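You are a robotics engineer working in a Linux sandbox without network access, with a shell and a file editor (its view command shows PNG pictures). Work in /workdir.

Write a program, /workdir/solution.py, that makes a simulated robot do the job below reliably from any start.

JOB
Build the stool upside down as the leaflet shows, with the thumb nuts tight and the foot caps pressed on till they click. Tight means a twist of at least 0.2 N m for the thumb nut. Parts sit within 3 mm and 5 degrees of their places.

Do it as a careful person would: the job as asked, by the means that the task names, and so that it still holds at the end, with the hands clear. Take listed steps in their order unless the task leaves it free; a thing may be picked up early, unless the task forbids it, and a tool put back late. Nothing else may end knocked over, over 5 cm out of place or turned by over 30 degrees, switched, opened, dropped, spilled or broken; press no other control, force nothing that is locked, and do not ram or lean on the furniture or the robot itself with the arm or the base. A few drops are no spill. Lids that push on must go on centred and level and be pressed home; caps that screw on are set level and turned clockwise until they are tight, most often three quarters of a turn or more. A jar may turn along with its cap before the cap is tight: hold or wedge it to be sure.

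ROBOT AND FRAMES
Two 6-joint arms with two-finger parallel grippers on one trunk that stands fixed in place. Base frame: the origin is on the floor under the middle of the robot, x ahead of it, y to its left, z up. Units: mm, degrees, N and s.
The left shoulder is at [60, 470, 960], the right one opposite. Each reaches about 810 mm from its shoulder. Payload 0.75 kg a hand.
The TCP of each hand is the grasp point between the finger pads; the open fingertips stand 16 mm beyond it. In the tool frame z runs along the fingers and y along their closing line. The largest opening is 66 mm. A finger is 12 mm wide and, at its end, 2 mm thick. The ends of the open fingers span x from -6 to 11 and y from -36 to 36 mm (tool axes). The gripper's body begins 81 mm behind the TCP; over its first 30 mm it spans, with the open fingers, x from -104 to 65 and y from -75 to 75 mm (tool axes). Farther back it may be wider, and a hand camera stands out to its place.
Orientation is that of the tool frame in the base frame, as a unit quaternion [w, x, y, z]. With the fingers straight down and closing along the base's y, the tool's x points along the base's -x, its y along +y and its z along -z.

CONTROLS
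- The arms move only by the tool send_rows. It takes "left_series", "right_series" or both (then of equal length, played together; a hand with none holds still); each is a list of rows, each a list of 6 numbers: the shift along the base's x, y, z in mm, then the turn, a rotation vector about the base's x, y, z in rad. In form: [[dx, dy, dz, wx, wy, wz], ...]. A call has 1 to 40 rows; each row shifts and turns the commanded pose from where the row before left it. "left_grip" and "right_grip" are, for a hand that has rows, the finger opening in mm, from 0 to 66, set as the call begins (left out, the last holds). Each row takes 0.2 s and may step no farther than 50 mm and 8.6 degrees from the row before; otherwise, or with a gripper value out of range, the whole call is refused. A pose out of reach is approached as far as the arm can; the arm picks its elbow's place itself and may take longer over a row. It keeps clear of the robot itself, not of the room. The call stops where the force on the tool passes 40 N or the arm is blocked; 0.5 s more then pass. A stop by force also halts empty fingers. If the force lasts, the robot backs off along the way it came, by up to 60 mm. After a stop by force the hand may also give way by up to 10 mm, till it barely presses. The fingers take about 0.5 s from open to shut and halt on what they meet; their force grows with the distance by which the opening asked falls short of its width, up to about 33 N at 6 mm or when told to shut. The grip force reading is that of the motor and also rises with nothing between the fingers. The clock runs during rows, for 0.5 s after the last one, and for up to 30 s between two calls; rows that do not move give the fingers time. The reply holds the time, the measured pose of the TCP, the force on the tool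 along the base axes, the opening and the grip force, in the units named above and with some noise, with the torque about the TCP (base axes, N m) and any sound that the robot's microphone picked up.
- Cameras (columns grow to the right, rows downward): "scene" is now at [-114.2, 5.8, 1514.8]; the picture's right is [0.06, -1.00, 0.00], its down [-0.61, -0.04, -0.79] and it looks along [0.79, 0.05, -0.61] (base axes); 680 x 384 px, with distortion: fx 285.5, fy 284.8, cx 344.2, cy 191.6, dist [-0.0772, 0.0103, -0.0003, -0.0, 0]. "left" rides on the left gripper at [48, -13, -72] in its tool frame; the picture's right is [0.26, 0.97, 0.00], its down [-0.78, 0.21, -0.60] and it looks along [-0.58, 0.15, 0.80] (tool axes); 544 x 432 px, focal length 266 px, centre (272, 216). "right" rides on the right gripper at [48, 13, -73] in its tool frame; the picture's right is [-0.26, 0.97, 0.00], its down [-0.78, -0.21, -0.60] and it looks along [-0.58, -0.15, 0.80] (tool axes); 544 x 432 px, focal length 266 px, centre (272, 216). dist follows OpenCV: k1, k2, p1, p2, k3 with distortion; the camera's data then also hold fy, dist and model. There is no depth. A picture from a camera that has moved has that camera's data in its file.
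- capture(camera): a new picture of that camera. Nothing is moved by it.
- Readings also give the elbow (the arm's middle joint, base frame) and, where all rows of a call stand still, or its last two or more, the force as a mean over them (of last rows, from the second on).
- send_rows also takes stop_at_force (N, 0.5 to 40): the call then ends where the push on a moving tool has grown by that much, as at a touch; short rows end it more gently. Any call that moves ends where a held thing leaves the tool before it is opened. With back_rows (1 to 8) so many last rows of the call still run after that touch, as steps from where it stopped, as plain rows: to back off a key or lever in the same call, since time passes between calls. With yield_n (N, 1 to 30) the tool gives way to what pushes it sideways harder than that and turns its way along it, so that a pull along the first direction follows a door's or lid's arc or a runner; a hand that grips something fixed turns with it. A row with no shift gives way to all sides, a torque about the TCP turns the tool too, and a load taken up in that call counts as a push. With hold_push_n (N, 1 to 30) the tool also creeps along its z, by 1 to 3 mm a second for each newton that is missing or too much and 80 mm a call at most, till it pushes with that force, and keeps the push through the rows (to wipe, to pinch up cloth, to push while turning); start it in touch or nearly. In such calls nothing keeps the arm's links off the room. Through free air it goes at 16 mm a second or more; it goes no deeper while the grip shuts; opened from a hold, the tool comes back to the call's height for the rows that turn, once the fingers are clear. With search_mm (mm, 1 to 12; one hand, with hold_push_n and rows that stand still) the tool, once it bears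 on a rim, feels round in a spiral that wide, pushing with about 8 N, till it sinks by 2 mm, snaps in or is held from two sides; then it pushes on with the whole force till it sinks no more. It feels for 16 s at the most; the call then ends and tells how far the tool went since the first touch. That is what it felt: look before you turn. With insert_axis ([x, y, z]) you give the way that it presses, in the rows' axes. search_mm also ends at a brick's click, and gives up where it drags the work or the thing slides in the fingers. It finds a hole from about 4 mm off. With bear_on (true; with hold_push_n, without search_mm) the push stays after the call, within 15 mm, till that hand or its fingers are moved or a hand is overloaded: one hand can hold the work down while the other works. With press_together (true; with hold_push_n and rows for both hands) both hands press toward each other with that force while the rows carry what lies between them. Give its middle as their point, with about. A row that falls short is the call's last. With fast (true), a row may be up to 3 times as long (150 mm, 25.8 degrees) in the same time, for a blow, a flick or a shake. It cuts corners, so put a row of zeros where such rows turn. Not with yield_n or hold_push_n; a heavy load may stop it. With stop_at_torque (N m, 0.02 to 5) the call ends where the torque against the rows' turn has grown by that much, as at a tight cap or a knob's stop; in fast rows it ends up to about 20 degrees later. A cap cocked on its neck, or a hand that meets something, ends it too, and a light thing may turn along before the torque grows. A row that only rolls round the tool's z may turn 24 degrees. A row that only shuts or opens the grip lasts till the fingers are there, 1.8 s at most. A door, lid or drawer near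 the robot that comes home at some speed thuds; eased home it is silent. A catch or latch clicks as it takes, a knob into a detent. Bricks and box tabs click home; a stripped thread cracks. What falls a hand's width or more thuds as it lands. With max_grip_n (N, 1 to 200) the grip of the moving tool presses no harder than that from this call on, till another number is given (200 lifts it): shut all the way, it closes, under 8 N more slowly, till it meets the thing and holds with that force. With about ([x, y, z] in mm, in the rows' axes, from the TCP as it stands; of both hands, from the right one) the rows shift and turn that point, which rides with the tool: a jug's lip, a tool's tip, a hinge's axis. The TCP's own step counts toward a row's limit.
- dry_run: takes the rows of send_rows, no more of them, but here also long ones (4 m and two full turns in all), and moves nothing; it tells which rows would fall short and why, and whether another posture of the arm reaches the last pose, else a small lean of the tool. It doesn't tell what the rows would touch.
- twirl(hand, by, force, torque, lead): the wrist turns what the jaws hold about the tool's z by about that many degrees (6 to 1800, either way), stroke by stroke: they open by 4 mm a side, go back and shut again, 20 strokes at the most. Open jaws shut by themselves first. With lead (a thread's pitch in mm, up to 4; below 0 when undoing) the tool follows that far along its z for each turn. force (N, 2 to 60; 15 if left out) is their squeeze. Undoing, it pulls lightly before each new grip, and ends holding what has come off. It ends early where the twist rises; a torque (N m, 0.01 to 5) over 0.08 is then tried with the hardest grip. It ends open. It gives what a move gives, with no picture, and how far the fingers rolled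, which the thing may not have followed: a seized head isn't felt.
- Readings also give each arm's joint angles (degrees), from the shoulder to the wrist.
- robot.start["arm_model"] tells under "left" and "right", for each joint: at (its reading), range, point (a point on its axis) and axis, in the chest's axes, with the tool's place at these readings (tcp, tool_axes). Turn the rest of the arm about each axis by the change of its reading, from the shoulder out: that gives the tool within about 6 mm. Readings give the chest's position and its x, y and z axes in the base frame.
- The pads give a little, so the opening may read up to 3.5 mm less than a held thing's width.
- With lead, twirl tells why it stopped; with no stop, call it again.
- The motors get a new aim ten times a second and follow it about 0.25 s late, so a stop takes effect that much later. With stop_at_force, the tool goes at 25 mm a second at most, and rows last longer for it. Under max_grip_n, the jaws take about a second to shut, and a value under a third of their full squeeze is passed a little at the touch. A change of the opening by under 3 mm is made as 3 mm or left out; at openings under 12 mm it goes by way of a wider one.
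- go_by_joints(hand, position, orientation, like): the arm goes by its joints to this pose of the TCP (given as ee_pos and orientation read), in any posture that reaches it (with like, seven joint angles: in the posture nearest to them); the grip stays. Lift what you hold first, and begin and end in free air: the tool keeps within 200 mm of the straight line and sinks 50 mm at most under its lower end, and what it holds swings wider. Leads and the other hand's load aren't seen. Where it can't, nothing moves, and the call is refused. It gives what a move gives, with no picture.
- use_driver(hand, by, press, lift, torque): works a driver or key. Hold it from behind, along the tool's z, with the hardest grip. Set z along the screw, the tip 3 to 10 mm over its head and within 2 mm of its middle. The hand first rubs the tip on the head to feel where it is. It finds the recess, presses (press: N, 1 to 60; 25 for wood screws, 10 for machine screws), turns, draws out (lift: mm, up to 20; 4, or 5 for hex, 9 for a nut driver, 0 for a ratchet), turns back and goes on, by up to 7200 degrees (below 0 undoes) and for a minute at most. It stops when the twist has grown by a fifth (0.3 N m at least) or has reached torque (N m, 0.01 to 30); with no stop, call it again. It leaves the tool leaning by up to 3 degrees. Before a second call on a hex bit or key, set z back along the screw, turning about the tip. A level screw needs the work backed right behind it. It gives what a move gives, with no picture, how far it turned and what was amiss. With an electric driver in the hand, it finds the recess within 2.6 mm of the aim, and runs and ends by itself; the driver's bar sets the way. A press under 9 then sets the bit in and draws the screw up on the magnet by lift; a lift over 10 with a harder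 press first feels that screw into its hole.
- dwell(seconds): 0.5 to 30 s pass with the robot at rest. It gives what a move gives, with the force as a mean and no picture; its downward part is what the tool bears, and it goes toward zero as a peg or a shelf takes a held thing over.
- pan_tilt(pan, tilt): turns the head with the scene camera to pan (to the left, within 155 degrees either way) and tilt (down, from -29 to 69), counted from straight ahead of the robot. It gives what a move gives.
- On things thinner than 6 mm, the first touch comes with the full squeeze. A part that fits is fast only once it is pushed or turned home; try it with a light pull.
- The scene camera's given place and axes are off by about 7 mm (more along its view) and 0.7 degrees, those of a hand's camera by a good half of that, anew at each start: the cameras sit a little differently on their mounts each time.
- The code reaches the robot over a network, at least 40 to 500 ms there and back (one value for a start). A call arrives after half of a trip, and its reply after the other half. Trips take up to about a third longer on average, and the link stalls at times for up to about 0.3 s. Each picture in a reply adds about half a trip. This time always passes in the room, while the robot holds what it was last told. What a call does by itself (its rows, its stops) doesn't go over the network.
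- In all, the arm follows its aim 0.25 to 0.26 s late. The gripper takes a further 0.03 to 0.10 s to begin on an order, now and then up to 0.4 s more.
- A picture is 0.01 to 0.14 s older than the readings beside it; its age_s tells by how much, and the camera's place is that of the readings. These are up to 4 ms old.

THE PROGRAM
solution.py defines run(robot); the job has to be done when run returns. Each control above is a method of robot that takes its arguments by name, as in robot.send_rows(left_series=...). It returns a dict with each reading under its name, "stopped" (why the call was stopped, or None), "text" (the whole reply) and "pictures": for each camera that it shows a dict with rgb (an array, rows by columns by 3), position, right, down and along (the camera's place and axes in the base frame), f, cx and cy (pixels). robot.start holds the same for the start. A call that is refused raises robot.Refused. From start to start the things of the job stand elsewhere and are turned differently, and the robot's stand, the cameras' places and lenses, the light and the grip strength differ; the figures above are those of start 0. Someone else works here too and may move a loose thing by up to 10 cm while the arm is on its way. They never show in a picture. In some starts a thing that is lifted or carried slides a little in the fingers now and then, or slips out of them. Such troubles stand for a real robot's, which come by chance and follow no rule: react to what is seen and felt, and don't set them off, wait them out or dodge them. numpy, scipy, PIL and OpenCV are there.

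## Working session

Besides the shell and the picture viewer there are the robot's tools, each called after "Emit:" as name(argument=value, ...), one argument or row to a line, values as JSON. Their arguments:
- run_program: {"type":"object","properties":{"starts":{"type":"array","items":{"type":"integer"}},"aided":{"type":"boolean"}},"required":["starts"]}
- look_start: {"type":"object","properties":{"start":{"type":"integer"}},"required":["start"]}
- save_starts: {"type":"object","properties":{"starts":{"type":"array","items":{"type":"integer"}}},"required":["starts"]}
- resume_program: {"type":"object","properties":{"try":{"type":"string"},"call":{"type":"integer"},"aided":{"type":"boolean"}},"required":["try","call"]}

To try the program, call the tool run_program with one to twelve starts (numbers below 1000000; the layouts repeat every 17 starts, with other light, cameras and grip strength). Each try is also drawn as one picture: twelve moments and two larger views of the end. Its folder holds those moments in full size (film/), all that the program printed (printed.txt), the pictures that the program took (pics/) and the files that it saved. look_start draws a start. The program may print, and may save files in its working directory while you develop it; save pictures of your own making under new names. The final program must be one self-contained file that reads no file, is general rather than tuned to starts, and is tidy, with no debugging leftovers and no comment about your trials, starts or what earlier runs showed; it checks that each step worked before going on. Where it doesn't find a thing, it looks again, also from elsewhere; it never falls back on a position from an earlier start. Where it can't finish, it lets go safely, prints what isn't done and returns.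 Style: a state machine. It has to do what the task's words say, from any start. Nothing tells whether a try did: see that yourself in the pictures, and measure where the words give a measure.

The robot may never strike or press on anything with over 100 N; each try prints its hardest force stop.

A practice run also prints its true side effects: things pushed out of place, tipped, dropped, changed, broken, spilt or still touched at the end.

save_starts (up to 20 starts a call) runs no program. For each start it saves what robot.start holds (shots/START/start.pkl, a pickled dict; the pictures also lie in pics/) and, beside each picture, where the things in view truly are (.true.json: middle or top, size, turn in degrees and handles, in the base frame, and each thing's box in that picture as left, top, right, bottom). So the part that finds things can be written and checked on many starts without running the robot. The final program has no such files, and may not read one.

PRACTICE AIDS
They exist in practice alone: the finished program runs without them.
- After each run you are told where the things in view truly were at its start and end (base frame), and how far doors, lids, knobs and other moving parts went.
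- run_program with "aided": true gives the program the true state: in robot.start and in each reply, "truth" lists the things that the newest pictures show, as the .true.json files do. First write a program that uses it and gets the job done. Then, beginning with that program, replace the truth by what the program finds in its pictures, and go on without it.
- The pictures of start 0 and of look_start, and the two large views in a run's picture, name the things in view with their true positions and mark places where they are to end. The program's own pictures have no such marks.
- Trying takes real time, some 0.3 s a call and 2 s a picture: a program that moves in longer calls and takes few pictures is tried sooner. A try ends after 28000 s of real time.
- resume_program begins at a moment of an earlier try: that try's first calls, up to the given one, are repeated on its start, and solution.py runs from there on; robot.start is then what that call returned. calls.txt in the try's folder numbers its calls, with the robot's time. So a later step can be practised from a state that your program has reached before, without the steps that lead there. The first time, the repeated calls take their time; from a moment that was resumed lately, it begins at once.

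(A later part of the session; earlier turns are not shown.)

```bash
cd /workdir; cat src/k_plan.py src/e_parts.py
```

```text
# ---------------------------------------------------------------- choosing grasps and moves

class Handling:
    """How a kind of thing is gripped: at what height and width, how many ways round, and how far the hand may lean."""

    def __init__(self, height, width, opening, turns, most_tilt, ease, entry=0.0, weight=0.0, centre=(0, 0, 0), standoff=45.0,
                 offsets=(0,), watched=(), play=(5, 5), most_slip=6.5):
        self.width, self.opening, self.ease, self.entry, self.standoff = width, opening, ease, entry, standoff
        self.weight, self.centre, self.play, self.most_slip = weight, centre, play, most_slip
        self.watched = np.reshape(watched, (-1, 3))
        self.yaws = np.arange(turns) * (360 // turns)
        self.tilts, self.offsets = grid(range(-most_tilt, most_tilt + 1, 5), offsets).T
        leaning = Pose(about(1, self.tilts) @ DOWN, self.offsets[:, None] * X + height * Z) * Pose(None, -GRIP)
        self.grasps = Pose(about(2, self.yaws)[:, None]) * leaning


HANDLING = {
    SEAT: Handling(0, 5.3, 24, 24, 40, 20),
    LEG: Handling(130, 16, 45, 4, 70, 30, entry=20, weight=6.5, centre=(22, 22, 30), standoff=75, play=(48, 4), most_slip=20,
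                  watched=[(0, 0, 8), (40, 0, 16), (0, 40, 16), (85, 0, 16), (0, 85, 16), PLATE_HOLE]),
    STRAP: Handling(3, 23.5, 40, 2, 50, 22, entry=17, weight=1.5, offsets=(-28, -14, 0, 14, 28), play=(4, 24), most_slip=20,
                    watched=[(-70, 0, 5), (70, 0, 5)]),
    WASHER: Handling(1, 18.6, 32, 24, 50, 18, entry=12),
    NUT: Handling(11, 25.1, 38, 24, 45, 18, entry=10),
    CAP: Handling(15, 21.3, 36, 4, 50, 22, entry=18)}
RELAY_COST, PINNED_COST, WORST_COST, NUT_REACH = 4.0, 2.0, 90.0, 655.0
STUDS = np.c_[CORNERS * STUD_AT, np.full(4, 33.0)]


class Move:
    """One arm takes a thing with this grasp and leaves it at the goal, through the air or sliding it over the table."""

    def __init__(self, cost, arm, thing, grasp, goal, turn=0):
        self.cost, self.arm, self.thing, self.grasp, self.goal, self.turn = cost, arm, thing, grasp, goal, turn
        self.slot, self.slides = None, False


class Ratings:
    """For each grasp at a place: its cost, the hand's roll, the shoulder's angle and the least angle to which it can lift from there."""

    def __init__(self, cost, roll, angle, least):
        self.cost, self.roll, self.angle, self.least = cost, roll, angle, least

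    def then(self, later, kind, slides=False):
        """The cost of each way to take a thing here and leave it at the later place."""
        yaws = HANDLING[kind].yaws
        barred = np.where((yaws - yaws[:, None]) % (kind.period or 1), np.inf, 0)
        least, lifted = self.least[..., :, None, :], ~np.asarray(slides)[..., None, None, None]
        costs = self.cost[..., :, None, :] + later.cost[..., None, :, :] + barred[..., None] + PINNED_COST * (lifted & (least > -np.inf))
        unwinds = abs(later.roll[..., None, :, :] - self.roll[..., :, None, :]) > 150
        return np.where(np.where(lifted, later.angle[..., None, :, :] < least, unwinds), np.inf, costs)


def cheapest(options):
    return min(options, key=lambda option: option.cost)


def least_cost(ratings):
    """The cost of the best grasp of either arm."""
    return np.min([rating.cost.min((-2, -1)) for rating in ratings.values()], 0)


def footprint(kind, margin):
    """Points that cover the ground under a thing, and a margin round it."""
    low, high = kind.corners.min(0) - margin, kind.corners.max(0) + margin
    return grid(*(np.linspace(low[k], high[k], int((high - low)[k] / 10) + 2) for k in (0, 1)), [4])


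def after_sliding(spots, costs):
    """The cost at each spot if the leg is first slid on from there, over free spots, to a better one."""
    pairs = spatial.cKDTree(np.c_[spots(LEG.middle)[:, :2], 55 * spots.r[:, :2, 0]]).query_pairs(43, output_type="ndarray")
    costs = costs + RELAY_COST + 2
    for _, (here, there) in itertools.product(range(12), (pairs.T, pairs.T[::-1])):
        np.minimum.at(costs, here, costs[there] + 1.2)
    return costs


class Planner:
    """Rates grasps by posture and room, and puts moves together from them."""

    def __init__(self, world, arms, start):
        self.world, self.arms, self.shunned = world, arms, []
        self.handicaps = {(arm, kind): self._handicap(arm, kind, start["pictures"][arm.name]) for arm in arms for kind in HANDLING}

    @staticmethod
    def _handicap(arm, kind, data):
        """The cost of each grasp wherever the thing is: how near the hand comes to it, and how little the camera sees of it."""
        handling = HANDLING[kind]
        cost = 0.15 * (handling.offsets / 14) ** 2 + beyond(-handling.tilts, 10, 45) + np.zeros((len(handling.yaws), 1))
        if kind is LEG:
            beads = hand_beads(arm, handling.opening)
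            cost += Room([(kind, Pose())]).crowding(handling.grasps(beads[:, :3]), beads[:, 3])
        if len(handling.watched):
            picture = Picture(data)
            arm.mask_fingers(picture, handling.width)
            cost += 2.5 * (1 - picture.shows(picture.project(arm.place(handling.grasps.inv(handling.watched)))).mean(-1))
        return cost

    def ratings(self, arm, kind, place, room=None, flat=False):
        """The cost of each grasp on a thing at this place, or at each of these places."""
        handling = HANDLING[kind]
        tools = Pose(place.r[..., None, None, :, :], place.t[..., None, None, :]) * handling.grasps
        lean = 180 - tools.lean
        cost = self.handicaps[arm, kind] + (lean / handling.ease) ** 2 + (flat and kind is WASHER) * beyond(lean, 15, 5)
        for tool in self.shunned:
            cost = cost + 2.5 * (np.linalg.norm(tools.t - tool.t, axis=-1) < 15) * (np.linalg.norm(tools.r - tool.r, axis=(-2, -1)) < 0.5)
        rise = 4 + (kind is WASHER) * 5 * np.sin(np.radians(lean))[..., None]
        poses = tools.shifted(rise * Z), tools.shifted((handling.entry + 28) * Z), tools * Pose(None, -handling.standoff * Z)
        q = np.stack([solve_joints(arm.shoulder, pose) for pose in poses]) - arm.errors[OFFSETS] * (0, 0, 0, 1, 1, 1)
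        cost = cost + (awkwardness(q) if room is None else room.rate(arm, q, hand_beads(arm, handling.opening))).max(0)
        pinned = Links(arm.shoulder, q[0]).burden(handling.weight, place(handling.centre)[..., None, None, :]) > arm.strength - 0.15
        return Ratings(cost + 0.5 * pinned, q[0, ..., 5], q[:2, ..., 1].min(0), np.where(pinned, q[0, ..., 1] + 1.5, -np.inf))

    def _move(self, arm, thing, goal, first, second, slides=False):
        handling, costs = HANDLING[thing.kind], first.then(second, thing.kind, slides)
        i, j, style = np.unravel_index(np.argmin(costs), costs.shape)
        cost = min(costs[i, j, style], 1e3) + np.linalg.norm(goal.t - thing.place.t) / 400
        turned = handling.yaws[j] - handling.yaws[i]
        move = Move(cost, arm, thing, handling.grasps[i, style], goal * Pose(about(2, turned)), turned)
        move.slides = slides
        return move

    def _both(self, thing, place, flat=False):
        room = Room.of(self.world, thing)
        return {arm: self.ratings(arm, thing.kind, place, room, flat) for arm in self.arms}

    def _takes(self, thing, skew=0):
        return self._both(thing, thing.place * Pose(about(2, skew)), self.world.lies_flat(thing))

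    def next_move(self, things, slots):
        """Shares the things out among the slots and returns the move to make first: into a slot, or to a spot on the way."""
        seat, takes = self.world.seat.place, [self._takes(thing) for thing in things]
        goals = [seat * slot.pose for slot in slots]
        leaves = [[self._both(thing, goal) for goal in goals] for thing in things]
        direct, apart = {}, np.zeros((len(things), len(slots)))
        for (i, thing), (j, goal) in itertools.product(enumerate(things), enumerate(goals)):
            direct[i, j] = cheapest(self._move(arm, thing, goal, takes[i][arm], leaves[i][j][arm]) for arm in self.arms)
            direct[i, j].slot = slots[j]
            apart[i, j] = min(least_cost(takes[i]) + least_cost(leaves[i][j]), 40) + RELAY_COST
        ways = np.linalg.norm([[goal.t - thing.place.t for goal in goals] for thing in things], axis=2)
        costs = np.minimum(np.reshape([move.cost for move in direct.values()], apart.shape), apart + ways / 100)
        costs += (ways / 170) ** 2 * (things[0].kind is LEG)
        moves = []
        for i, j in sorted(zip(*optimize.linear_sum_assignment(costs)), key=lambda pair: costs[pair] - goals[pair[1]].t[0] / 100):
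            dbg("  direct", things[i].kind.name, things[i].place.t, "->", goals[j].t, direct[i, j].arm.name, "%.1f" % direct[i, j].cost, "apart %.1f" % apart[i, j])  #DBG
            moves.append(direct[i, j])
            if direct[i, j].cost > apart[i, j] + 2:
                moves.append(self.to_spot(things[i], leaves[i][j]))
            if cheapest(moves).cost < WORST_COST / 2:
                break
        return cheapest(moves)

    def _spots(self, thing, keep_out=None):
        """Free places on the table and the seat, with the thing turned in several ways."""
        world, kind, room = self.world, thing.kind, Room.of(self.world, thing)
        points = grid(range(250, 790, 30), range(-660, 661, 30), [world.table.place.t[2]])
        points = np.array([p for p in points if not world.over_seat(p) and world.inside_table(p) > 25 + kind.radius]).reshape(-1, 3)
        if keep_out is not None:
            points = points[[not keep_out(p, kind.radius + 10) for p in points]]
        elif kind is not LEG:
            marks = [mark for mark in range(-120, 121, 20) if abs(mark) + kind.radius < SEAT_HALF]
            points = np.vstack([points, world.seat.place(grid(marks, marks, [SEAT_TOP]))])
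        yaws = world.seat.place.yaw + np.arange(0, kind.period or 1, 30)
        spots = Pose(np.tile(about(2, yaws), (len(points), 1, 1)), np.repeat(points, len(yaws), 0)) * Pose(None, -kind.middle * (1, 1, 0))
        return spots[room.gaps(spots(footprint(kind, 11))).min(1) > 3.5]

    def _slideways(self, leg, spots):
        """Whether the leg can be slid straight to each of these spots without touching anything."""
        room, place, points = Room.of(self.world, leg), leg.place, footprint(LEG, 0)
        room.floor, turns = -np.inf, wrap(spots.yaw - place.yaw)
        free = (np.linalg.norm(spots.t - place.t, axis=1) < 230) & (abs(turns) < 50) & (leg.bearer is self.world.table)
        want = min(room.gaps(place(points)).min() - 1, 11)
        for share in np.linspace(0.1, 0.9, 9):
            way = Pose(about(2, place.yaw + share * turns[free]), place.t + share * (spots.t[free] - place.t))
            free[free] = room.gaps(way(points)).min(1, initial=100) > want
        return free

    def to_spot(self, thing, leaves=None, keep_out=None):
        """The move to the free spot from which the thing is best taken on."""
        kind, spots = thing.kind, self._spots(thing, keep_out)
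        skew = min((0, -16, 16), key=lambda angle: least_cost(self._takes(thing, angle)) + abs(angle)) if kind is LEG else 0
        takes, slides = self._takes(thing, skew), self._slideways(thing, spots) if kind is LEG else np.zeros(len(spots.t), bool)

        def onward(there):
            if leaves is None:
                return least_cost(there)
            return np.min([there[arm].then(leaves[arm], kind).min((-3, -2, -1)) for arm in self.arms], 0)

        there = {arm: self.ratings(arm, kind, spots, None, True) for arm in self.arms}
        roundabout = least_cost(there) + (least_cost(leaves) if leaves else 0) + 6 * RELAY_COST
        if kind is LEG:
            roundabout = np.minimum(roundabout, after_sliding(spots, onward(there)))
        rough = np.min([takes[arm].then(there[arm], kind, slides).min((-3, -2, -1)) for arm in self.arms], 0)
        rough += np.minimum(onward(there), roundabout) + np.linalg.norm(spots.t - thing.place.t, axis=1) / 400 + 1e3 * (~slides & bool(skew))
        best = Move(np.inf, None, thing, None, None)
        for k in np.argsort(rough)[:40]:
            if rough[k] + RELAY_COST + 0.5 > best.cost:
                break
            there = self._both(thing, spots[k], True)
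            move = cheapest(self._move(arm, thing, spots[k], takes[arm], there[arm], slides[k]) for arm in self.arms)
            move.cost += min(onward(there), roundabout[k] + 2) + RELAY_COST
            move.grasp, move.goal = Pose(about(2, skew)) * move.grasp, move.goal * Pose(about(2, -skew))
            best = cheapest([best, move])
        return best

    def put_away(self, arm):
        """The move that leaves what the arm holds on a free spot, if possible right below."""
        world, thing, room = self.world, arm.held, Room.of(self.world)
        spots, (x, y, _) = self._spots(thing), thing.place.t
        below = Pose.flat(x, y, world.table.place.t[2] + world.ground(thing.kind, thing.place.t), thing.place.yaw)
        if room.gaps(below(footprint(thing.kind, 0))).min() > 3.5 and world.inside_table(below(thing.kind.middle)) > thing.kind.radius:
            spots = Pose(np.vstack([spots.r, [below.r]]), np.vstack([spots.t, below.t]))
        q = solve_joints(arm.shoulder, spots.shifted(7 * Z) * thing.pose.inv)
        costs = room.rate(arm, q, hand_beads(arm, HANDLING[thing.kind].opening))
        costs += np.minimum(self.ratings(arm, thing.kind, spots, None, True).cost.min((-2, -1)), 20) / 2
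        costs += np.linalg.norm(spots.t - below.t, axis=1) ** 0.5 + abs(wrap(spots.yaw - below.yaw)) / 30
        costs += 100 * (arm.pinned(arm.q) & (q[:, 1] < arm.q[1] + arm.errors[OFFSETS][1] - 1))
        return Move(costs.min(), arm, thing, thing.pose.inv, spots[np.argmin(costs)])

    def shun(self, move, at_start):
        """Makes the grasp of a move that went wrong dearer, where the thing was taken or where it was to go."""
        if move and move.grasp and (at_start or move.goal):
            self.shunned.append((move.thing.place if at_start else move.goal) * move.grasp)

    def stud_reach(self, shifts):
        """How far the worst stud is from its nearer shoulder, after each of these shifts of the seat."""
        studs = self.world.seat.place(STUDS) + np.asarray(shifts)[..., None, :]
        return np.min([np.linalg.norm((studs - arm.shoulder)[..., :2], axis=-1) for arm in self.arms], 0).max(-1)

    def swept_gap(self, points, shifts):
        """How near the seat's rim comes to these points along each of these shifts."""
        ways = np.linspace(0.2, 1, 5)[:, None, None] * np.asarray(shifts)[..., None, None, :]
        return np.min(abs(self.world.seat.place.inv(points - ways)[..., :2]).max(-1), (-2, -1)) - SEAT_HALF

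    def seat_shift(self):
        """The shift that brings all studs within reach, and the things that stand in its way."""
        world, shifts = self.world, grid(range(-200, 1, 10), range(-120, 121, 10), [0])
        front = world.seat.place(grid((-150, 150), (-150, 150), [0])) + shifts[:, None]
        overhang = np.array([-min(world.inside_table(corner) for corner in corners) for corners in front])
        cost = np.linalg.norm(shifts, axis=1) / 40 + beyond(self.stud_reach(shifts), NUT_REACH - 10, 5)
        cost += beyond(overhang, 10, 20) + beyond(-front[..., 0].min(1), -255, 10)
        in_the_way = {}
        for thing in world.things:
            if thing.bearer is world.table and thing is not world.seat:
                beads = thing_beads(thing.kind, thing.place)
                beads = beads[beads[:, 2] - beads[:, 3] < world.table.place.t[2] + SEAT_TOP + 5]
                gap = self.swept_gap(beads[:, :3], shifts) - beads[:, 3].max()
                want = min(16, self.swept_gap(beads[:, :3], np.zeros(3)) - beads[:, 3].max() - 2)
                if thing.kind in (LEG, NUT, CAP):
                    in_the_way[thing] = gap < want
                    cost += 1.5 * (gap < want)
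                else:
                    cost += beyond(-gap, -want, 3)
        best = np.argmin(cost)
        return shifts[best], [thing for thing, hit in in_the_way.items() if hit[best]]

    def pinch(self, point):
        """The arm and the grasp with which the fingertips best reach this point, all in the seat's frame."""
        seat, options = self.world.seat, []
        for arm in self.arms:
            costs = self.ratings(arm, SEAT, seat.place * Pose(None, point), Room.of(self.world)).cost
            grasp = Pose(None, point) * HANDLING[SEAT].grasps[np.unravel_index(np.argmin(costs), costs.shape)]
            options.append(Move(costs.min(), arm, seat, grasp, None))
        return cheapest(options)

    def strokes(self, nut):
        """The arm, the tool's pose in mid stroke and the stroke's angle with which the nut is best turned."""
        tilts, bearings = np.vstack([(0, 0), grid((5, 10, 14, 18, 21), range(0, 360, 20))]).T
        leans = about(2, bearings) @ about(1, tilts) @ about(2, -bearings) @ DOWN
        rolled = Pose(leans[:, None] @ about(2, np.arange(0, 360, 10)), nut.place((0, 0, 11))) * Pose(None, -GRIP * Z)
        room, best = Room.of(self.world, nut), (np.inf, None, None, 0)
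        for arm in self.arms:
            beads = hand_beads(arm, HANDLING[NUT].opening)
            low, high, back = (room.rate(arm, solve_joints(arm.shoulder, pose) - arm.errors[OFFSETS] * (0, 0, 0, 1, 1, 1), beads)
                               for pose in (rolled.shifted(-5 * Z), rolled, rolled * Pose(None, -45 * Z)))
            for count in (5, 7, 9, 11, 13):
                angle = 10 * (count - 1)
                costs = np.maximum(ndimage.maximum_filter1d(np.minimum(np.maximum(low, high), 1e3), count, 1, mode="wrap"), back)
                costs += (tilts[:, None] / 14) ** 2 + 250 / angle
                index = np.unravel_index(np.argmin(costs), costs.shape)
                best = min(best, (costs[index], arm, rolled[index], angle), key=lambda option: option[0])
        dbg("  strokes", "%.1f" % best[0], best[1].name, "tilt %.0f" % (180 - best[2].lean), best[3])  #DBG
        return best[1:]

    def view(self, point, shunned=()):
        """An arm and a pose of its tool from which its camera sees this point, away from the places that are shunned."""
        yaws, tilts, ranges = grid(range(0, 360, 30), range(-45, 46, 15), (170, 240, 320)).T
        ahead = ranges[:, None] * (-0.24, 0, 0.97) + (48, 0, -72)
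        tools = Pose(about(2, yaws) @ about(1, tilts) @ DOWN, point) * Pose(None, -ahead)
        eyes, room = tools((48, 0, -72)), Room.of(self.world)
        sight_lines = point + unit(eyes - point)[:, None] * np.arange(30, 260, 8)[:, None]
        cost = ranges / 100 + beyond(-unit(eyes - point)[:, 2], -0.9, 0.15) + 6 * (room.gaps(sight_lines).min(1) < 5)
        cost += sum(4.0 * (np.linalg.norm(eyes - eye, axis=1) < 90) for eye in shunned)
        options = []
        for arm in self.arms:
            costs = cost + room.rate(arm, solve_joints(arm.shoulder, tools), hand_beads(arm, 66) + (0, 0, 0, 12)) + 1.5 * arm.parked
            options.append(Move(costs.min(), arm, None, None, tools[np.argmin(costs)]))
        return cheapest(options)


# ---------------------------------------------------------------- the parts

SEAT_HALF, SEAT_TOP, STUD_TOP, STUD_AT, POST_AT = 150.0, 22.0, 42.0, 70.0, 125.0
POST_TOP, PLATE_TOP, STRAP_TOP, WASHER_TOP, NUT_TOP, CAP_TOP, CAP_DEPTH = 178.0, 3.0, 5.0, 2.0, 17.0, 24.0, 18.0
REST_TOP, PEG_TOP, PEGS = 14.0, 18.0, (-75, -25, 25, 75)
PLATE_HOLE = np.array([55.0, 55.0, 0.0])
CORNERS = np.array([(-1, -1), (1, -1), (1, 1), (-1, 1)])


class Kind:
    """A kind of thing: its shape, the boxes that it fills, and points inside and outside by which it is spotted."""

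    def __init__(self, name, period, boxes, shape=(), paint=None, inside=(), outside=()):
        self.name, self.period, self.shape, self.paint = name, period, shape, paint
        self.boxes = np.array(boxes, float).reshape(-1, 3, 2)
        self.inside, self.outside = (np.vstack(p) if p else None for p in (inside, outside))
        self.corners = np.vstack([grid(*box) for box in self.boxes])
        self.middle = (self.corners.min(0) + self.corners.max(0)) / 2
        self.radius = np.linalg.norm((self.corners - self.middle)[:, :2], axis=1).max()
        self.least_support = 0.2 if paint == "black" else 0.3


def seat_kind():
    levels = [(2, 0), (0, 2), (0, SEAT_TOP - 2), (2, SEAT_TOP)]
    shape = [Solid([(rounded_square(SEAT_HALF - inset, 12 - inset), z) for inset, z in levels], "wood")]
    boxes = [(-SEAT_HALF, SEAT_HALF, -SEAT_HALF, SEAT_HALF, 0, SEAT_TOP)]
    for x, y in CORNERS * STUD_AT:
        shape.append(turned([(3, SEAT_TOP), (3, STUD_TOP - 0.8), (2.2, STUD_TOP)], "steel", (x, y), 16))
        boxes.append((x - 3, x + 3, y - 3, y + 3, SEAT_TOP, STUD_TOP))
    for corner, place in itertools.product(CORNERS, ((125, 49), (49, 125))):
        shape.append(turned([(2, SEAT_TOP), (2, 29), (0.8, 31)], "steel", corner * place, 8))
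    return Kind("seat", 90, boxes, shape, "wood", [along(rounded_square(142, 12), SEAT_TOP, 40), along(circle(50), SEAT_TOP, 8)],
                [along(rounded_square(165, 20), 11, 40)])


def leg_kind():
    plate = np.array([[8, 8], [82, 8], [82, 66], [66, 82], [8, 82]], float)
    shape = [prism(rounded_square(8, 1.2, 2), 0, POST_TOP, "gold"),
             prism(oblong(8, 88, -7.8, 7.8), 0, 15.8, "gold"), prism(oblong(-7.8, 7.8, 8, 88), 0, 15.8, "gold"),
             prism(plate, 0, PLATE_TOP, "gold"), Hole(PLATE_HOLE + PLATE_TOP * Z, 3.4, "gold"),
             Hole((76, 0, 16), 2.3, "gold"), Hole((0, 76, 16), 2.3, "gold")]
    boxes = [(-8, 8, -8, 8, 0, POST_TOP), (8, 88, -8, 8, 0, 16), (-8, 8, 8, 88, 0, 16), (8, 82, 8, 82, 0, PLATE_TOP)]
    inside = [grid([0], [0], range(30, 171, 10)), along(oblong(0, 73, 0, 73), 6, 20), along(circle(18, (38, 38)), 6, 4)]
    outside = [along(oblong(-22, 98, -22, 98), 6, 28), grid((-15, 15), (-15, 15), (90, 130, 170))]
    return Kind("leg", 360, boxes, shape, "gold", inside, outside)


SEAT, LEG = seat_kind(), leg_kind()
STRAP = Kind("strap", 180, (-85, 85, -12, 12, 0, STRAP_TOP),
             [prism(oblong(-85, 85, -12, 12), 0, STRAP_TOP, "black", False),
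              *(Hole((x, 0, STRAP_TOP), 4.4, "black") for x in (-STUD_AT, STUD_AT))],
             "black", [along(oblong(-80, 80, -7, 7), 4, 30)], [along(oblong(-93, 93, -20, 20), 4, 40)])
WASHER = Kind("washer", 0, (-9, 9, -9, 9, 0, WASHER_TOP),
              [turned([(10, 0), (10, WASHER_TOP)], "steel"), Hole((0, 0, WASHER_TOP), 3.5, "steel")],
              "steel", [along(circle(7), 2, 12)], [along(circle(14), 2, 16)])
NUT = Kind("nut", 0, (-12, 12, -12, 12, 0, NUT_TOP),
           [turned([(13, 7), (13, NUT_TOP - 1), (12, NUT_TOP)], "black"), turned([(7, 0), (7, 7)], "black"),
            Hole((0, 0, NUT_TOP), 3.4, "black")],
           "black", [along(circle(9), 12, 12), along(circle(4), 12, 4)], [along(circle(23), 12, 20)])
CAP = Kind("cap", 90, (-11, 11, -11, 11, 0, CAP_TOP), [prism(oblong(-10.9, 10.9, -10.9, 10.9), 0, CAP_TOP - 0.2, "black")],
           "black", [NUT.inside], [NUT.outside])
RACK = Kind("washer board", 180, [(-100, 100, -18, 18, 0, 6), *((x - 4, x + 4, -4, 4, 0, 21) for x in PEGS)],
            [prism(oblong(-100, 100, -18, 18), 0, 6, "wood", False)],
            "wood", [along(oblong(-95, 95, -12, 12), 6, 30)], [along(oblong(-110, 110, -28, 28), 6, 40)])
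REST = Kind("strap rest", 180, [(x - 7, x + 7, -30, 30, 0, REST_TOP) for x in (-46, 46)])
LEAFLET = Kind("leaflet", 360, [(15 * k, 130 - 15 * k, -212, 212, 100 * k, 100 * k + 100) for k in range(3)], (), "steel",
               [grid([3], np.linspace(-200, 200, 21), [8]), grid([10], (-204, -198, 198, 204), [30])],
               [grid([-12], np.linspace(-200, 200, 21), [0]), grid([10], (-232, -222, 222, 232), [30])])
```

```bash
cd /workdir; cat src/h_world.py src/f_belief.py
```

```text
# ---------------------------------------------------------------- the things on the table

STOCK = {SEAT: 1, RACK: 1, LEG: 4, STRAP: 2, NUT: 4, CAP: 4, WASHER: 4}
WORK_AREA = np.array([215.0, 950, -720, 720])
RESTING, ASKEW = spread((5, 5, 0.15), 0.1, 4), spread((5, 5, 4), 5, 5)


def overlap(area, centre, reach):
    return np.clip(np.repeat(centre[:2], 2) + reach * np.array([-1, 1, -1, 1]), np.repeat(area[::2], 2), np.repeat(area[1::2], 2))


class World:
    """Keeps track of the things from picture to picture."""

    def __init__(self):
        self.belief = Belief()
        self.table = Thing(Pose(None, (0, 0, TABLE_Z)))
        self.belief.add(self.table, spread((0, 0, 3), 0))
        self.things, self.outline, self.grain = [], None, 0.0

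    @property
    def seat(self):
        return next(iter(self.of(SEAT)), None)

    def of(self, kind):
        return [t for t in self.things if t.kind is kind]

    def short_of(self):
        return [kind for kind, count in STOCK.items() if len(self.of(kind)) < count]

    def add(self, kind, place, sigmas):
        thing = Thing(place, None, kind)
        self.belief.add(thing, np.zeros(6))
        self.things.append(thing)
        self.lay(thing, place, sigmas)
        return thing

    def lay(self, thing, place, sigmas):
        bearer = self.seat if thing.kind is not SEAT and self.over_seat(place(thing.kind.middle)) else self.table
        self.belief.hand_over(thing, bearer, bearer.place.inv * place, sigmas)

    def forget(self, thing):
        self.things = [t for t in self.things if t is not thing and t.bearer is not thing]

    def over_seat(self, point):
        return self.seat is not None and abs(self.seat.place.inv(point)[:2]).max() < SEAT_HALF

    def inside_table(self, point):
        return cv2.pointPolygonTest(self.outline, tuple(point[:2].tolist()), True)

    def lies_flat(self, thing):
        """Whether it lies on a surface, not on a peg."""
        return thing.bearer is not self.table or thing.pose.t[2] < PEG_TOP / 2

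    def ground(self, kind, point):
        """How high above the table a thing of this kind lies at this point."""
        if kind is not SEAT and self.over_seat(point):
            return SEAT_TOP
        if kind is WASHER and any(np.all(abs(t.place.inv(point)[:2]) < (100, 18)) for t in self.of(RACK)):
            return PEG_TOP
        if kind is STRAP and (len(self.of(REST)) < 2 or any(np.linalg.norm((t.place.t - point)[:2]) < 35 for t in self.of(REST))):
            return REST_TOP
        return 0.0

    def in_view(self, picture, thing):
        """The share of the thing that nothing hides."""
        points = thing.place(thing.kind.inside)
        shown = picture.shows(picture.project(points))
        for other in self.things:
            if other is not thing:
                for part in other.shape[:4]:
                    if isinstance(part, Solid):
                        shown &= ~part.hides(other.place.inv(points), other.place.inv(picture.pose.t))
        return shown.mean()

    def study(self, picture, camera, reach):
        """Learns from a picture where the things within reach are, and which have gone or come. Returns their support."""
        near = [t for t in self.things if t.shape and np.linalg.norm(t.place.t - picture.pose.t) < reach + 150 * (t.kind is SEAT)]
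        near = [t for t in near if picture.shows(picture.project(t.place(t.kind.inside)), -40).any()]
        self._take_bearings(picture, camera, near)
        support = self.belief.fit(picture, camera, near, near)
        sure = any(s >= t.kind.least_support for t, s in support.items()) or self._doubt(camera) < 1.0
        if sure:
            anew = [t for t in near if t.loose and self._review(picture, t, support.get(t))]
            anew += self._discover(picture, reach)
            support.update(self.belief.fit(picture, camera, anew, near + anew))
        if support.get(self.seat, 0) > SEAT.least_support and not any(t.bearer is self.seat for t in self.of(LEG)):
            self.grain += grain(picture, self.seat.place)
        return support

    def find_in_hand(self, picture, arm, play, support):
        """Looks for a held thing where it may have slid or swung in the fingers. Returns its support."""
        thing, dice = arm.held, np.random.default_rng(0)
        axes = np.array([thing.pose.r[:, 2], unit(np.cross(Y, thing.pose.r[:, 2])), Y])
        low, high = np.array([(-play[0], -play[1], -5, -25), (4, play[1], 5, 25)])
        tries = dice.uniform(low, high, (3000, 4))
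        for reach in (9, 6, 4, 2.5):
            swings = Pose(turn(np.radians(tries[:, 2:] @ axes[1:])), GRIP) * Pose(None, -GRIP)
            places = arm.place * swings * thing.pose.shifted(tries[:, :2] @ axes[:2])
            best = np.argsort(-contrast(picture, thing.kind, thing.place if reach > 6 else place, places, reach))[:int(8 * reach)]
            place = places[best[0]]
            tries = dice.normal(tries[dice.choice(best, 1500)], reach * (high - low) / 200)
        place, better, _ = fit_alone(picture, thing.kind, place, spread(3, 3))
        dbg("  in hand", "%.2f -> %.2f" % (support, better), D((arm.place.inv * place).minus(thing.pose)))  #DBG
        if better < max(support + 0.15, 0.53):
            return support
        self.belief.hand_over(thing, arm, arm.place.inv * place, spread(1.5, 1.5), GRIP)
        return self.belief.fit(picture, arm.camera, [thing], [thing]).get(thing, 0.0)

    def _doubt(self, camera):
        """By how many degrees the camera may be turned from where it is thought to look."""
        rates = camera.rates(camera.place.t, len(self.belief.cov))[3:]
        return math.degrees(np.sqrt(np.trace(rates @ self.belief.cov @ rates.T)))

    def _take_bearings(self, picture, camera, things):
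        doubt, marks = self._doubt(camera), [t for t in things if t.kind in (SEAT, LEG, STRAP, RACK) and t.loose]
        if doubt > 1.8 and marks:
            found, likely = coarse_turn(picture, marks, min(2.2 * doubt, 14))
            dbg("  bearings", "%.1f" % doubt, np.degrees(found), likely)  #DBG
            if likely:
                self.belief.observe(camera.rates(camera.place.t, len(self.belief.cov))[3:], found, np.radians([1.0] * 3))
                picture.pose = camera.place

    def _review(self, picture, thing, support):
        """Looks for a thing that the picture does not bear out. Tells whether it was found elsewhere."""
        if thing not in self.things or self.in_view(picture, thing) < (0.25 if thing.kind is SEAT else 0.6):
            return False
        others = [t for t in self.things if t is not thing and t.bearer is not thing and t.kind not in (SEAT, RACK, REST)]
        claim(picture, others)
        suits = likeness(picture, thing.kind, thing.place) / picture.shows(picture.project(thing.place(thing.kind.inside))).mean()
        support = support or 0.0
        fair = support >= thing.kind.least_support and (suits > 0.3 or thing.kind is SEAT)
        if fair and (support > 0.5 or thing.kind is SEAT):
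            return self._sort_again(picture, thing, others)
        area = overlap(WORK_AREA, thing.place.t, 25 if fair else 130)
        for kind, place, sigmas, better in self._sightings(picture, thing.kind, area, others):
            if better > (support + 0.12) * fair and (kind is thing.kind or np.linalg.norm(place.t - thing.place.t) < 12):
                turned_by = wrap(place.yaw - thing.place.yaw, kind.period) if kind.period else 0
                dbg("  found again", thing.kind.name, thing.place.t, "->", kind.name, place.t, "%.0f" % turned_by, support, "%.2f %.2f" % (suits, better))  #DBG
                thing.kind = kind
                self.lay(thing, Pose.flat(*place.t, thing.place.yaw + turned_by), sigmas)
                return True
        if suits < 0.25 and not fair and thing.kind is not SEAT:
            dbg("  gone", thing.kind.name, thing.place.t, support, "%.2f" % suits)  #DBG
            self.forget(thing)
        return False

    def _sort_again(self, picture, thing, others):
        """Tells nut from cap anew when this is the clearest view of it yet."""
        clarity = self._clarity(picture, thing.place)
        if thing.kind not in (NUT, CAP) or clarity < 1.1 * thing.clarity or self.in_view(picture, thing) < 1:
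            return False
        thing.clarity = clarity
        kind, place, _ = self._nut_or_cap(picture, thing.place, others)
        if kind is thing.kind and (kind is NUT or abs(wrap(place.yaw - thing.place.yaw, 90)) < 8):
            return False
        dbg("  sorted again", thing.kind.name, "->", kind.name, place.t)  #DBG
        thing.kind = kind
        self.lay(thing, place, RESTING)
        return True

    @staticmethod
    def _clarity(picture, place):
        sight = picture.pose.t - place.t
        return picture.f * sight[2] / (sight @ sight)

    @staticmethod
    def _nut_or_cap(picture, place, others):
        screens = [(t.shape, t.place) for t in others if np.linalg.norm(t.place.t - place.t) < 250]
        nut = fit_alone(picture, NUT, place, spread((5, 5, 0), 0), screens)
        caps = [fit_alone(picture, CAP, Pose.flat(*place.t, place.yaw + yaw), spread((5, 5, 0), 0, 15), screens) for yaw in (0, 30, 60)]
        cap = max(caps, key=lambda fit: fit[2])
        dbg("  nut/cap", place.t, "clar %.2f hole %.2f nut %.2f %.2f cap %.2f %.2f" % (World._clarity(picture, place), hole_depth(picture, nut[0]), *nut[1:], *cap[1:]))  #DBG
        return (NUT, *nut[:2]) if hole_depth(picture, nut[0]) + nut[2] - cap[2] > 0.08 else (CAP, *cap[:2])

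    def _sightings(self, picture, kind, area, others):
        """Things of this kind that the picture shows in the area, besides the others: kind, place, spread and support."""
        levels = {0.0, self.ground(kind, np.r_[area[::2], 0]), *(self.ground(kind, t.place.t) for t in self.things)}
        hits = [p for level in levels for p in spot(picture, kind, area, self.table.place.t[2] + level, 0.4 if kind is SEAT else 0.55)[:12]
                if self.ground(kind, p.t) == level and self.inside_table(p(kind.middle)) > 8]
        screens = [(t.shape, t.place) for t in others]
        for place in sorted(hits, key=lambda p: -likeness(picture, kind, p)):
            if likeness(picture, kind, place) < (0.4 if kind is SEAT else 0.55):
                continue
            sort = kind
            if kind in (NUT, CAP):
                sort, place, support = self._nut_or_cap(picture, place, others)
            else:
                starts = [place * Pose.flat(*kind.middle, yaw) * Pose(None, -kind.middle) for yaw in ((0, 90, 180, 270) if kind is LEG else (0,))]
                place, support, _ = max((fit_alone(picture, kind, p, spread((5, 5, 0), 0, 8), screens) for p in starts), key=lambda fit: fit[2])
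            dbg("  sighting", sort.name, place.t, "sup %.2f like %.2f shine %.2f" % (support, likeness(picture, kind, place), shine(picture, kind, place)))  #DBG
            if kind is SEAT or (support > 0.45 and self._shade_suits(picture, kind, place)):
                yield sort, place, ASKEW if kind is not SEAT and self.over_seat(place.t) else RESTING, support

    @staticmethod
    def _shade_suits(picture, kind, place):
        return {"black": shine(picture, kind, place) < -0.15, "steel": shine(picture, kind, place) > -0.2}.get(kind.paint, True)

    def _discover(self, picture, reach):
        """Adds the things that the picture shows and that are still wanting."""
        found, area = [], overlap(WORK_AREA, picture.pose.t, reach)
        for kind in dict.fromkeys(NUT if kind is CAP else kind for kind in self.short_of()):
            if kind in (WASHER, NUT) and picture.pose.t[2] > 1300:
                continue
            others = [t for t in self.things if t.kind not in (SEAT, RACK, REST)]
            claim(picture, others)
            for sort, place, sigmas, support in self._sightings(picture, kind, area, others):
                if np.linalg.norm(place.t - picture.pose.t) > reach:
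                    continue
                thing = self.add(sort, place, sigmas)
                dbg("  new", sort.name, place.t, "%.0f" % place.yaw, "%.2f" % support)  #DBG
                thing.clarity = self._clarity(picture, place)
                if sort is STRAP and len(self.of(REST)) < 2:
                    self.add(REST, place.shifted(-REST_TOP * Z), np.zeros(6))
                found.append(thing)
                others.append(thing)
                claim(picture, others)
                if kind is not NUT and kind not in self.short_of():
                    break
        return found

    def chart(self, picture):
        """Takes the table's outline and the leaflet's place from a picture of the whole table."""
        self.outline = table_outline(picture)
        for place in spot(picture, LEAFLET, (450, 1000, -500, 500), TABLE_Z, 0.7)[:1]:
            self.add(LEAFLET, place, np.zeros(6))


# ---------------------------------------------------------------- what is known, and how well

def spread(shift, tilt, yaw=None):
    """Standard deviations of a pose, from mm along its three axes and degrees."""
    return np.r_[np.broadcast_to(shift, 3), np.radians([tilt, tilt, tilt if yaw is None else yaw])]


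def carried(pose_r, lever):
    """Maps a shift and turn in the given axes to the shift and turn of a point at the end of the lever."""
    rates = np.zeros((6, 6))
    rates[:3, :3] = rates[3:, 3:] = pose_r
    rates[:3, 3:] = np.cross(pose_r.T, lever).T
    return rates


class Belief:
    """A Kalman filter over the errors of the arms and the poses of the things."""

    def __init__(self):
        self.cov = np.zeros((0, 0))
        self.members = []

    def add(self, member, sigmas):
        count = len(self.cov)
        member.block = np.arange(count, count + len(sigmas))
        self.cov = np.pad(self.cov, (0, len(sigmas)))
        self.members.append(member)
        self.fade(member.block, sigmas)

    def fade(self, block, sigmas, kept=0.0):
        """Forgets all but a share of what was learnt about these entries."""
        self.cov[block] *= kept
        self.cov[:, block] *= kept
        self.cov[block, block] += (1 - kept ** 2) * np.square(sigmas)

    def loosen(self, thing, sigmas, pivot=None, kept=1.0):
        """Allows for the thing having shifted and turned about a point, both in the frame of what bears it."""
        lever = carried(np.eye(3), np.zeros(3) if pivot is None else thing.pose.t - pivot)
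        self.fade(thing.block, 0, kept)
        self.cov[np.ix_(thing.block, thing.block)] += lever @ np.diag(np.square(sigmas)) @ lever.T

    def hand_over(self, thing, bearer, pose, sigmas, pivot=None):
        thing.bearer, thing.pose = bearer, pose
        self.loosen(thing, sigmas, pivot, 0.0)

    def correct(self, change):
        for member in self.members:
            member.correct(change[member.block])

    def observe(self, rates, miss, sigmas):
        """Learns that what changes at these rates is off by so much."""
        lead = self.cov @ rates.T
        gain = np.linalg.solve(rates @ lead + np.diag(np.square(sigmas)), lead.T).T
        self.cov -= gain @ lead.T
        self.correct(gain @ miss)

    def between(self, thing, camera):
        """How the thing moves in the camera's view with each entry."""
        origin = thing.place.t
        return thing.rates(origin, len(self.cov)) - camera.rates(origin, len(self.cov))

    def blur(self, thing, camera, picture, cov):
        """By how many pixels the thing may be off in the picture."""
        rates = self.between(thing, camera)
        place, local = thing.place, rates @ cov @ rates.T
        points = place(np.vstack([part.starts[::max(len(part.starts) // 6, 1)] for part in thing.shape[:4]]))
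        points = points[picture.shows(picture.project(points), -150)]
        worst = 0.0
        for point in points:
            lever = carried(np.eye(3), point - place.t)[:3]
            worst = max(worst, np.sqrt(np.trace(lever @ local @ lever.T) / 2) / max(np.linalg.norm(point - picture.pose.t), 60))
        return worst * picture.f

    def fit(self, picture, camera, things, screens):
        """Fits the things to the picture and learns from those that it bears out. Returns their support."""
        support = {}
        while things:
            total, cov, found = self._converge(picture, camera, things, screens)
            support.update({t: e.support(picture, t.place) for t, e in found.items() if e.expected >= 12})
            doubted = [t for t in things if t in support and support[t] < t.kind.least_support]
            if not doubted:
                self.cov = (cov + cov.T) / 2
                break
            self.correct(-total)
            picture.pose = camera.place
            things = [t for t in things if t not in doubted]
        return support

    def _converge(self, picture, camera, things, screens):
        total, cov = np.zeros(len(self.cov)), self.cov
        widest = {t: 26.0 for t in things}
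        for stage in range(7):
            reach = {t: float(np.clip(round(2.5 * self.blur(t, camera, picture, cov) + 1.5), 2 + (stage == 0), widest[t])) for t in things}
            if stage:
                reach = {t: max(reach[t], round(0.35 * widest[t])) for t in things}
            widest = {t: max(2.0, round(0.7 * reach[t])) for t in things}
            found = {}
            for t in things:
                others = [(s.shape, s.place) for s in screens if s is not t]
                found[t] = Edges(picture, t.shape, t.place, reach[t], others)
            used = [t for t in things if found[t].expected >= 12 and len(found[t].points) >= 5]
            if not used:
                break
            for step in range(3):
                rates = np.vstack([self.between(t, camera) for t in used])
                scales = [reach[t] * (0.4, 0.28, 0.22)[step] for t in used]
                normals, pulls = zip(*(found[t].equations(picture, t.place, s) for t, s in zip(used, scales)))
                normal, lead = linalg.block_diag(*normals), self.cov @ rates.T
                gain = np.linalg.solve(np.eye(len(rates)) + rates @ lead @ normal, lead.T).T
                change = gain @ (normal @ rates @ total - np.concatenate(pulls))
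                self.correct(change - total)
                total, picture.pose = change, camera.place
            cov = self.cov - gain @ normal @ lead.T
            if max(reach.values()) <= 2:
                break
        return total, cov, found


class Thing:
    """Something with a pose relative to what bears it: the table, the seat or a hand."""

    def __init__(self, pose, bearer=None, kind=None):
        self.kind, self.pose, self.bearer = kind, pose, bearer
        self.loose, self.clarity = True, 0.0

    @property
    def shape(self):
        return self.kind.shape

    @property
    def place(self):
        return self.bearer.place * self.pose if self.bearer else self.pose

    def correct(self, change):
        self.pose = self.pose.nudged(change)

    def rates(self, point, size):
        rates = self.bearer.rates(point, size) if self.bearer else np.zeros((6, size))
        rates[:, self.block] += carried(self.bearer.place.r if self.bearer else np.eye(3), point - self.place.t)
        return rates
```

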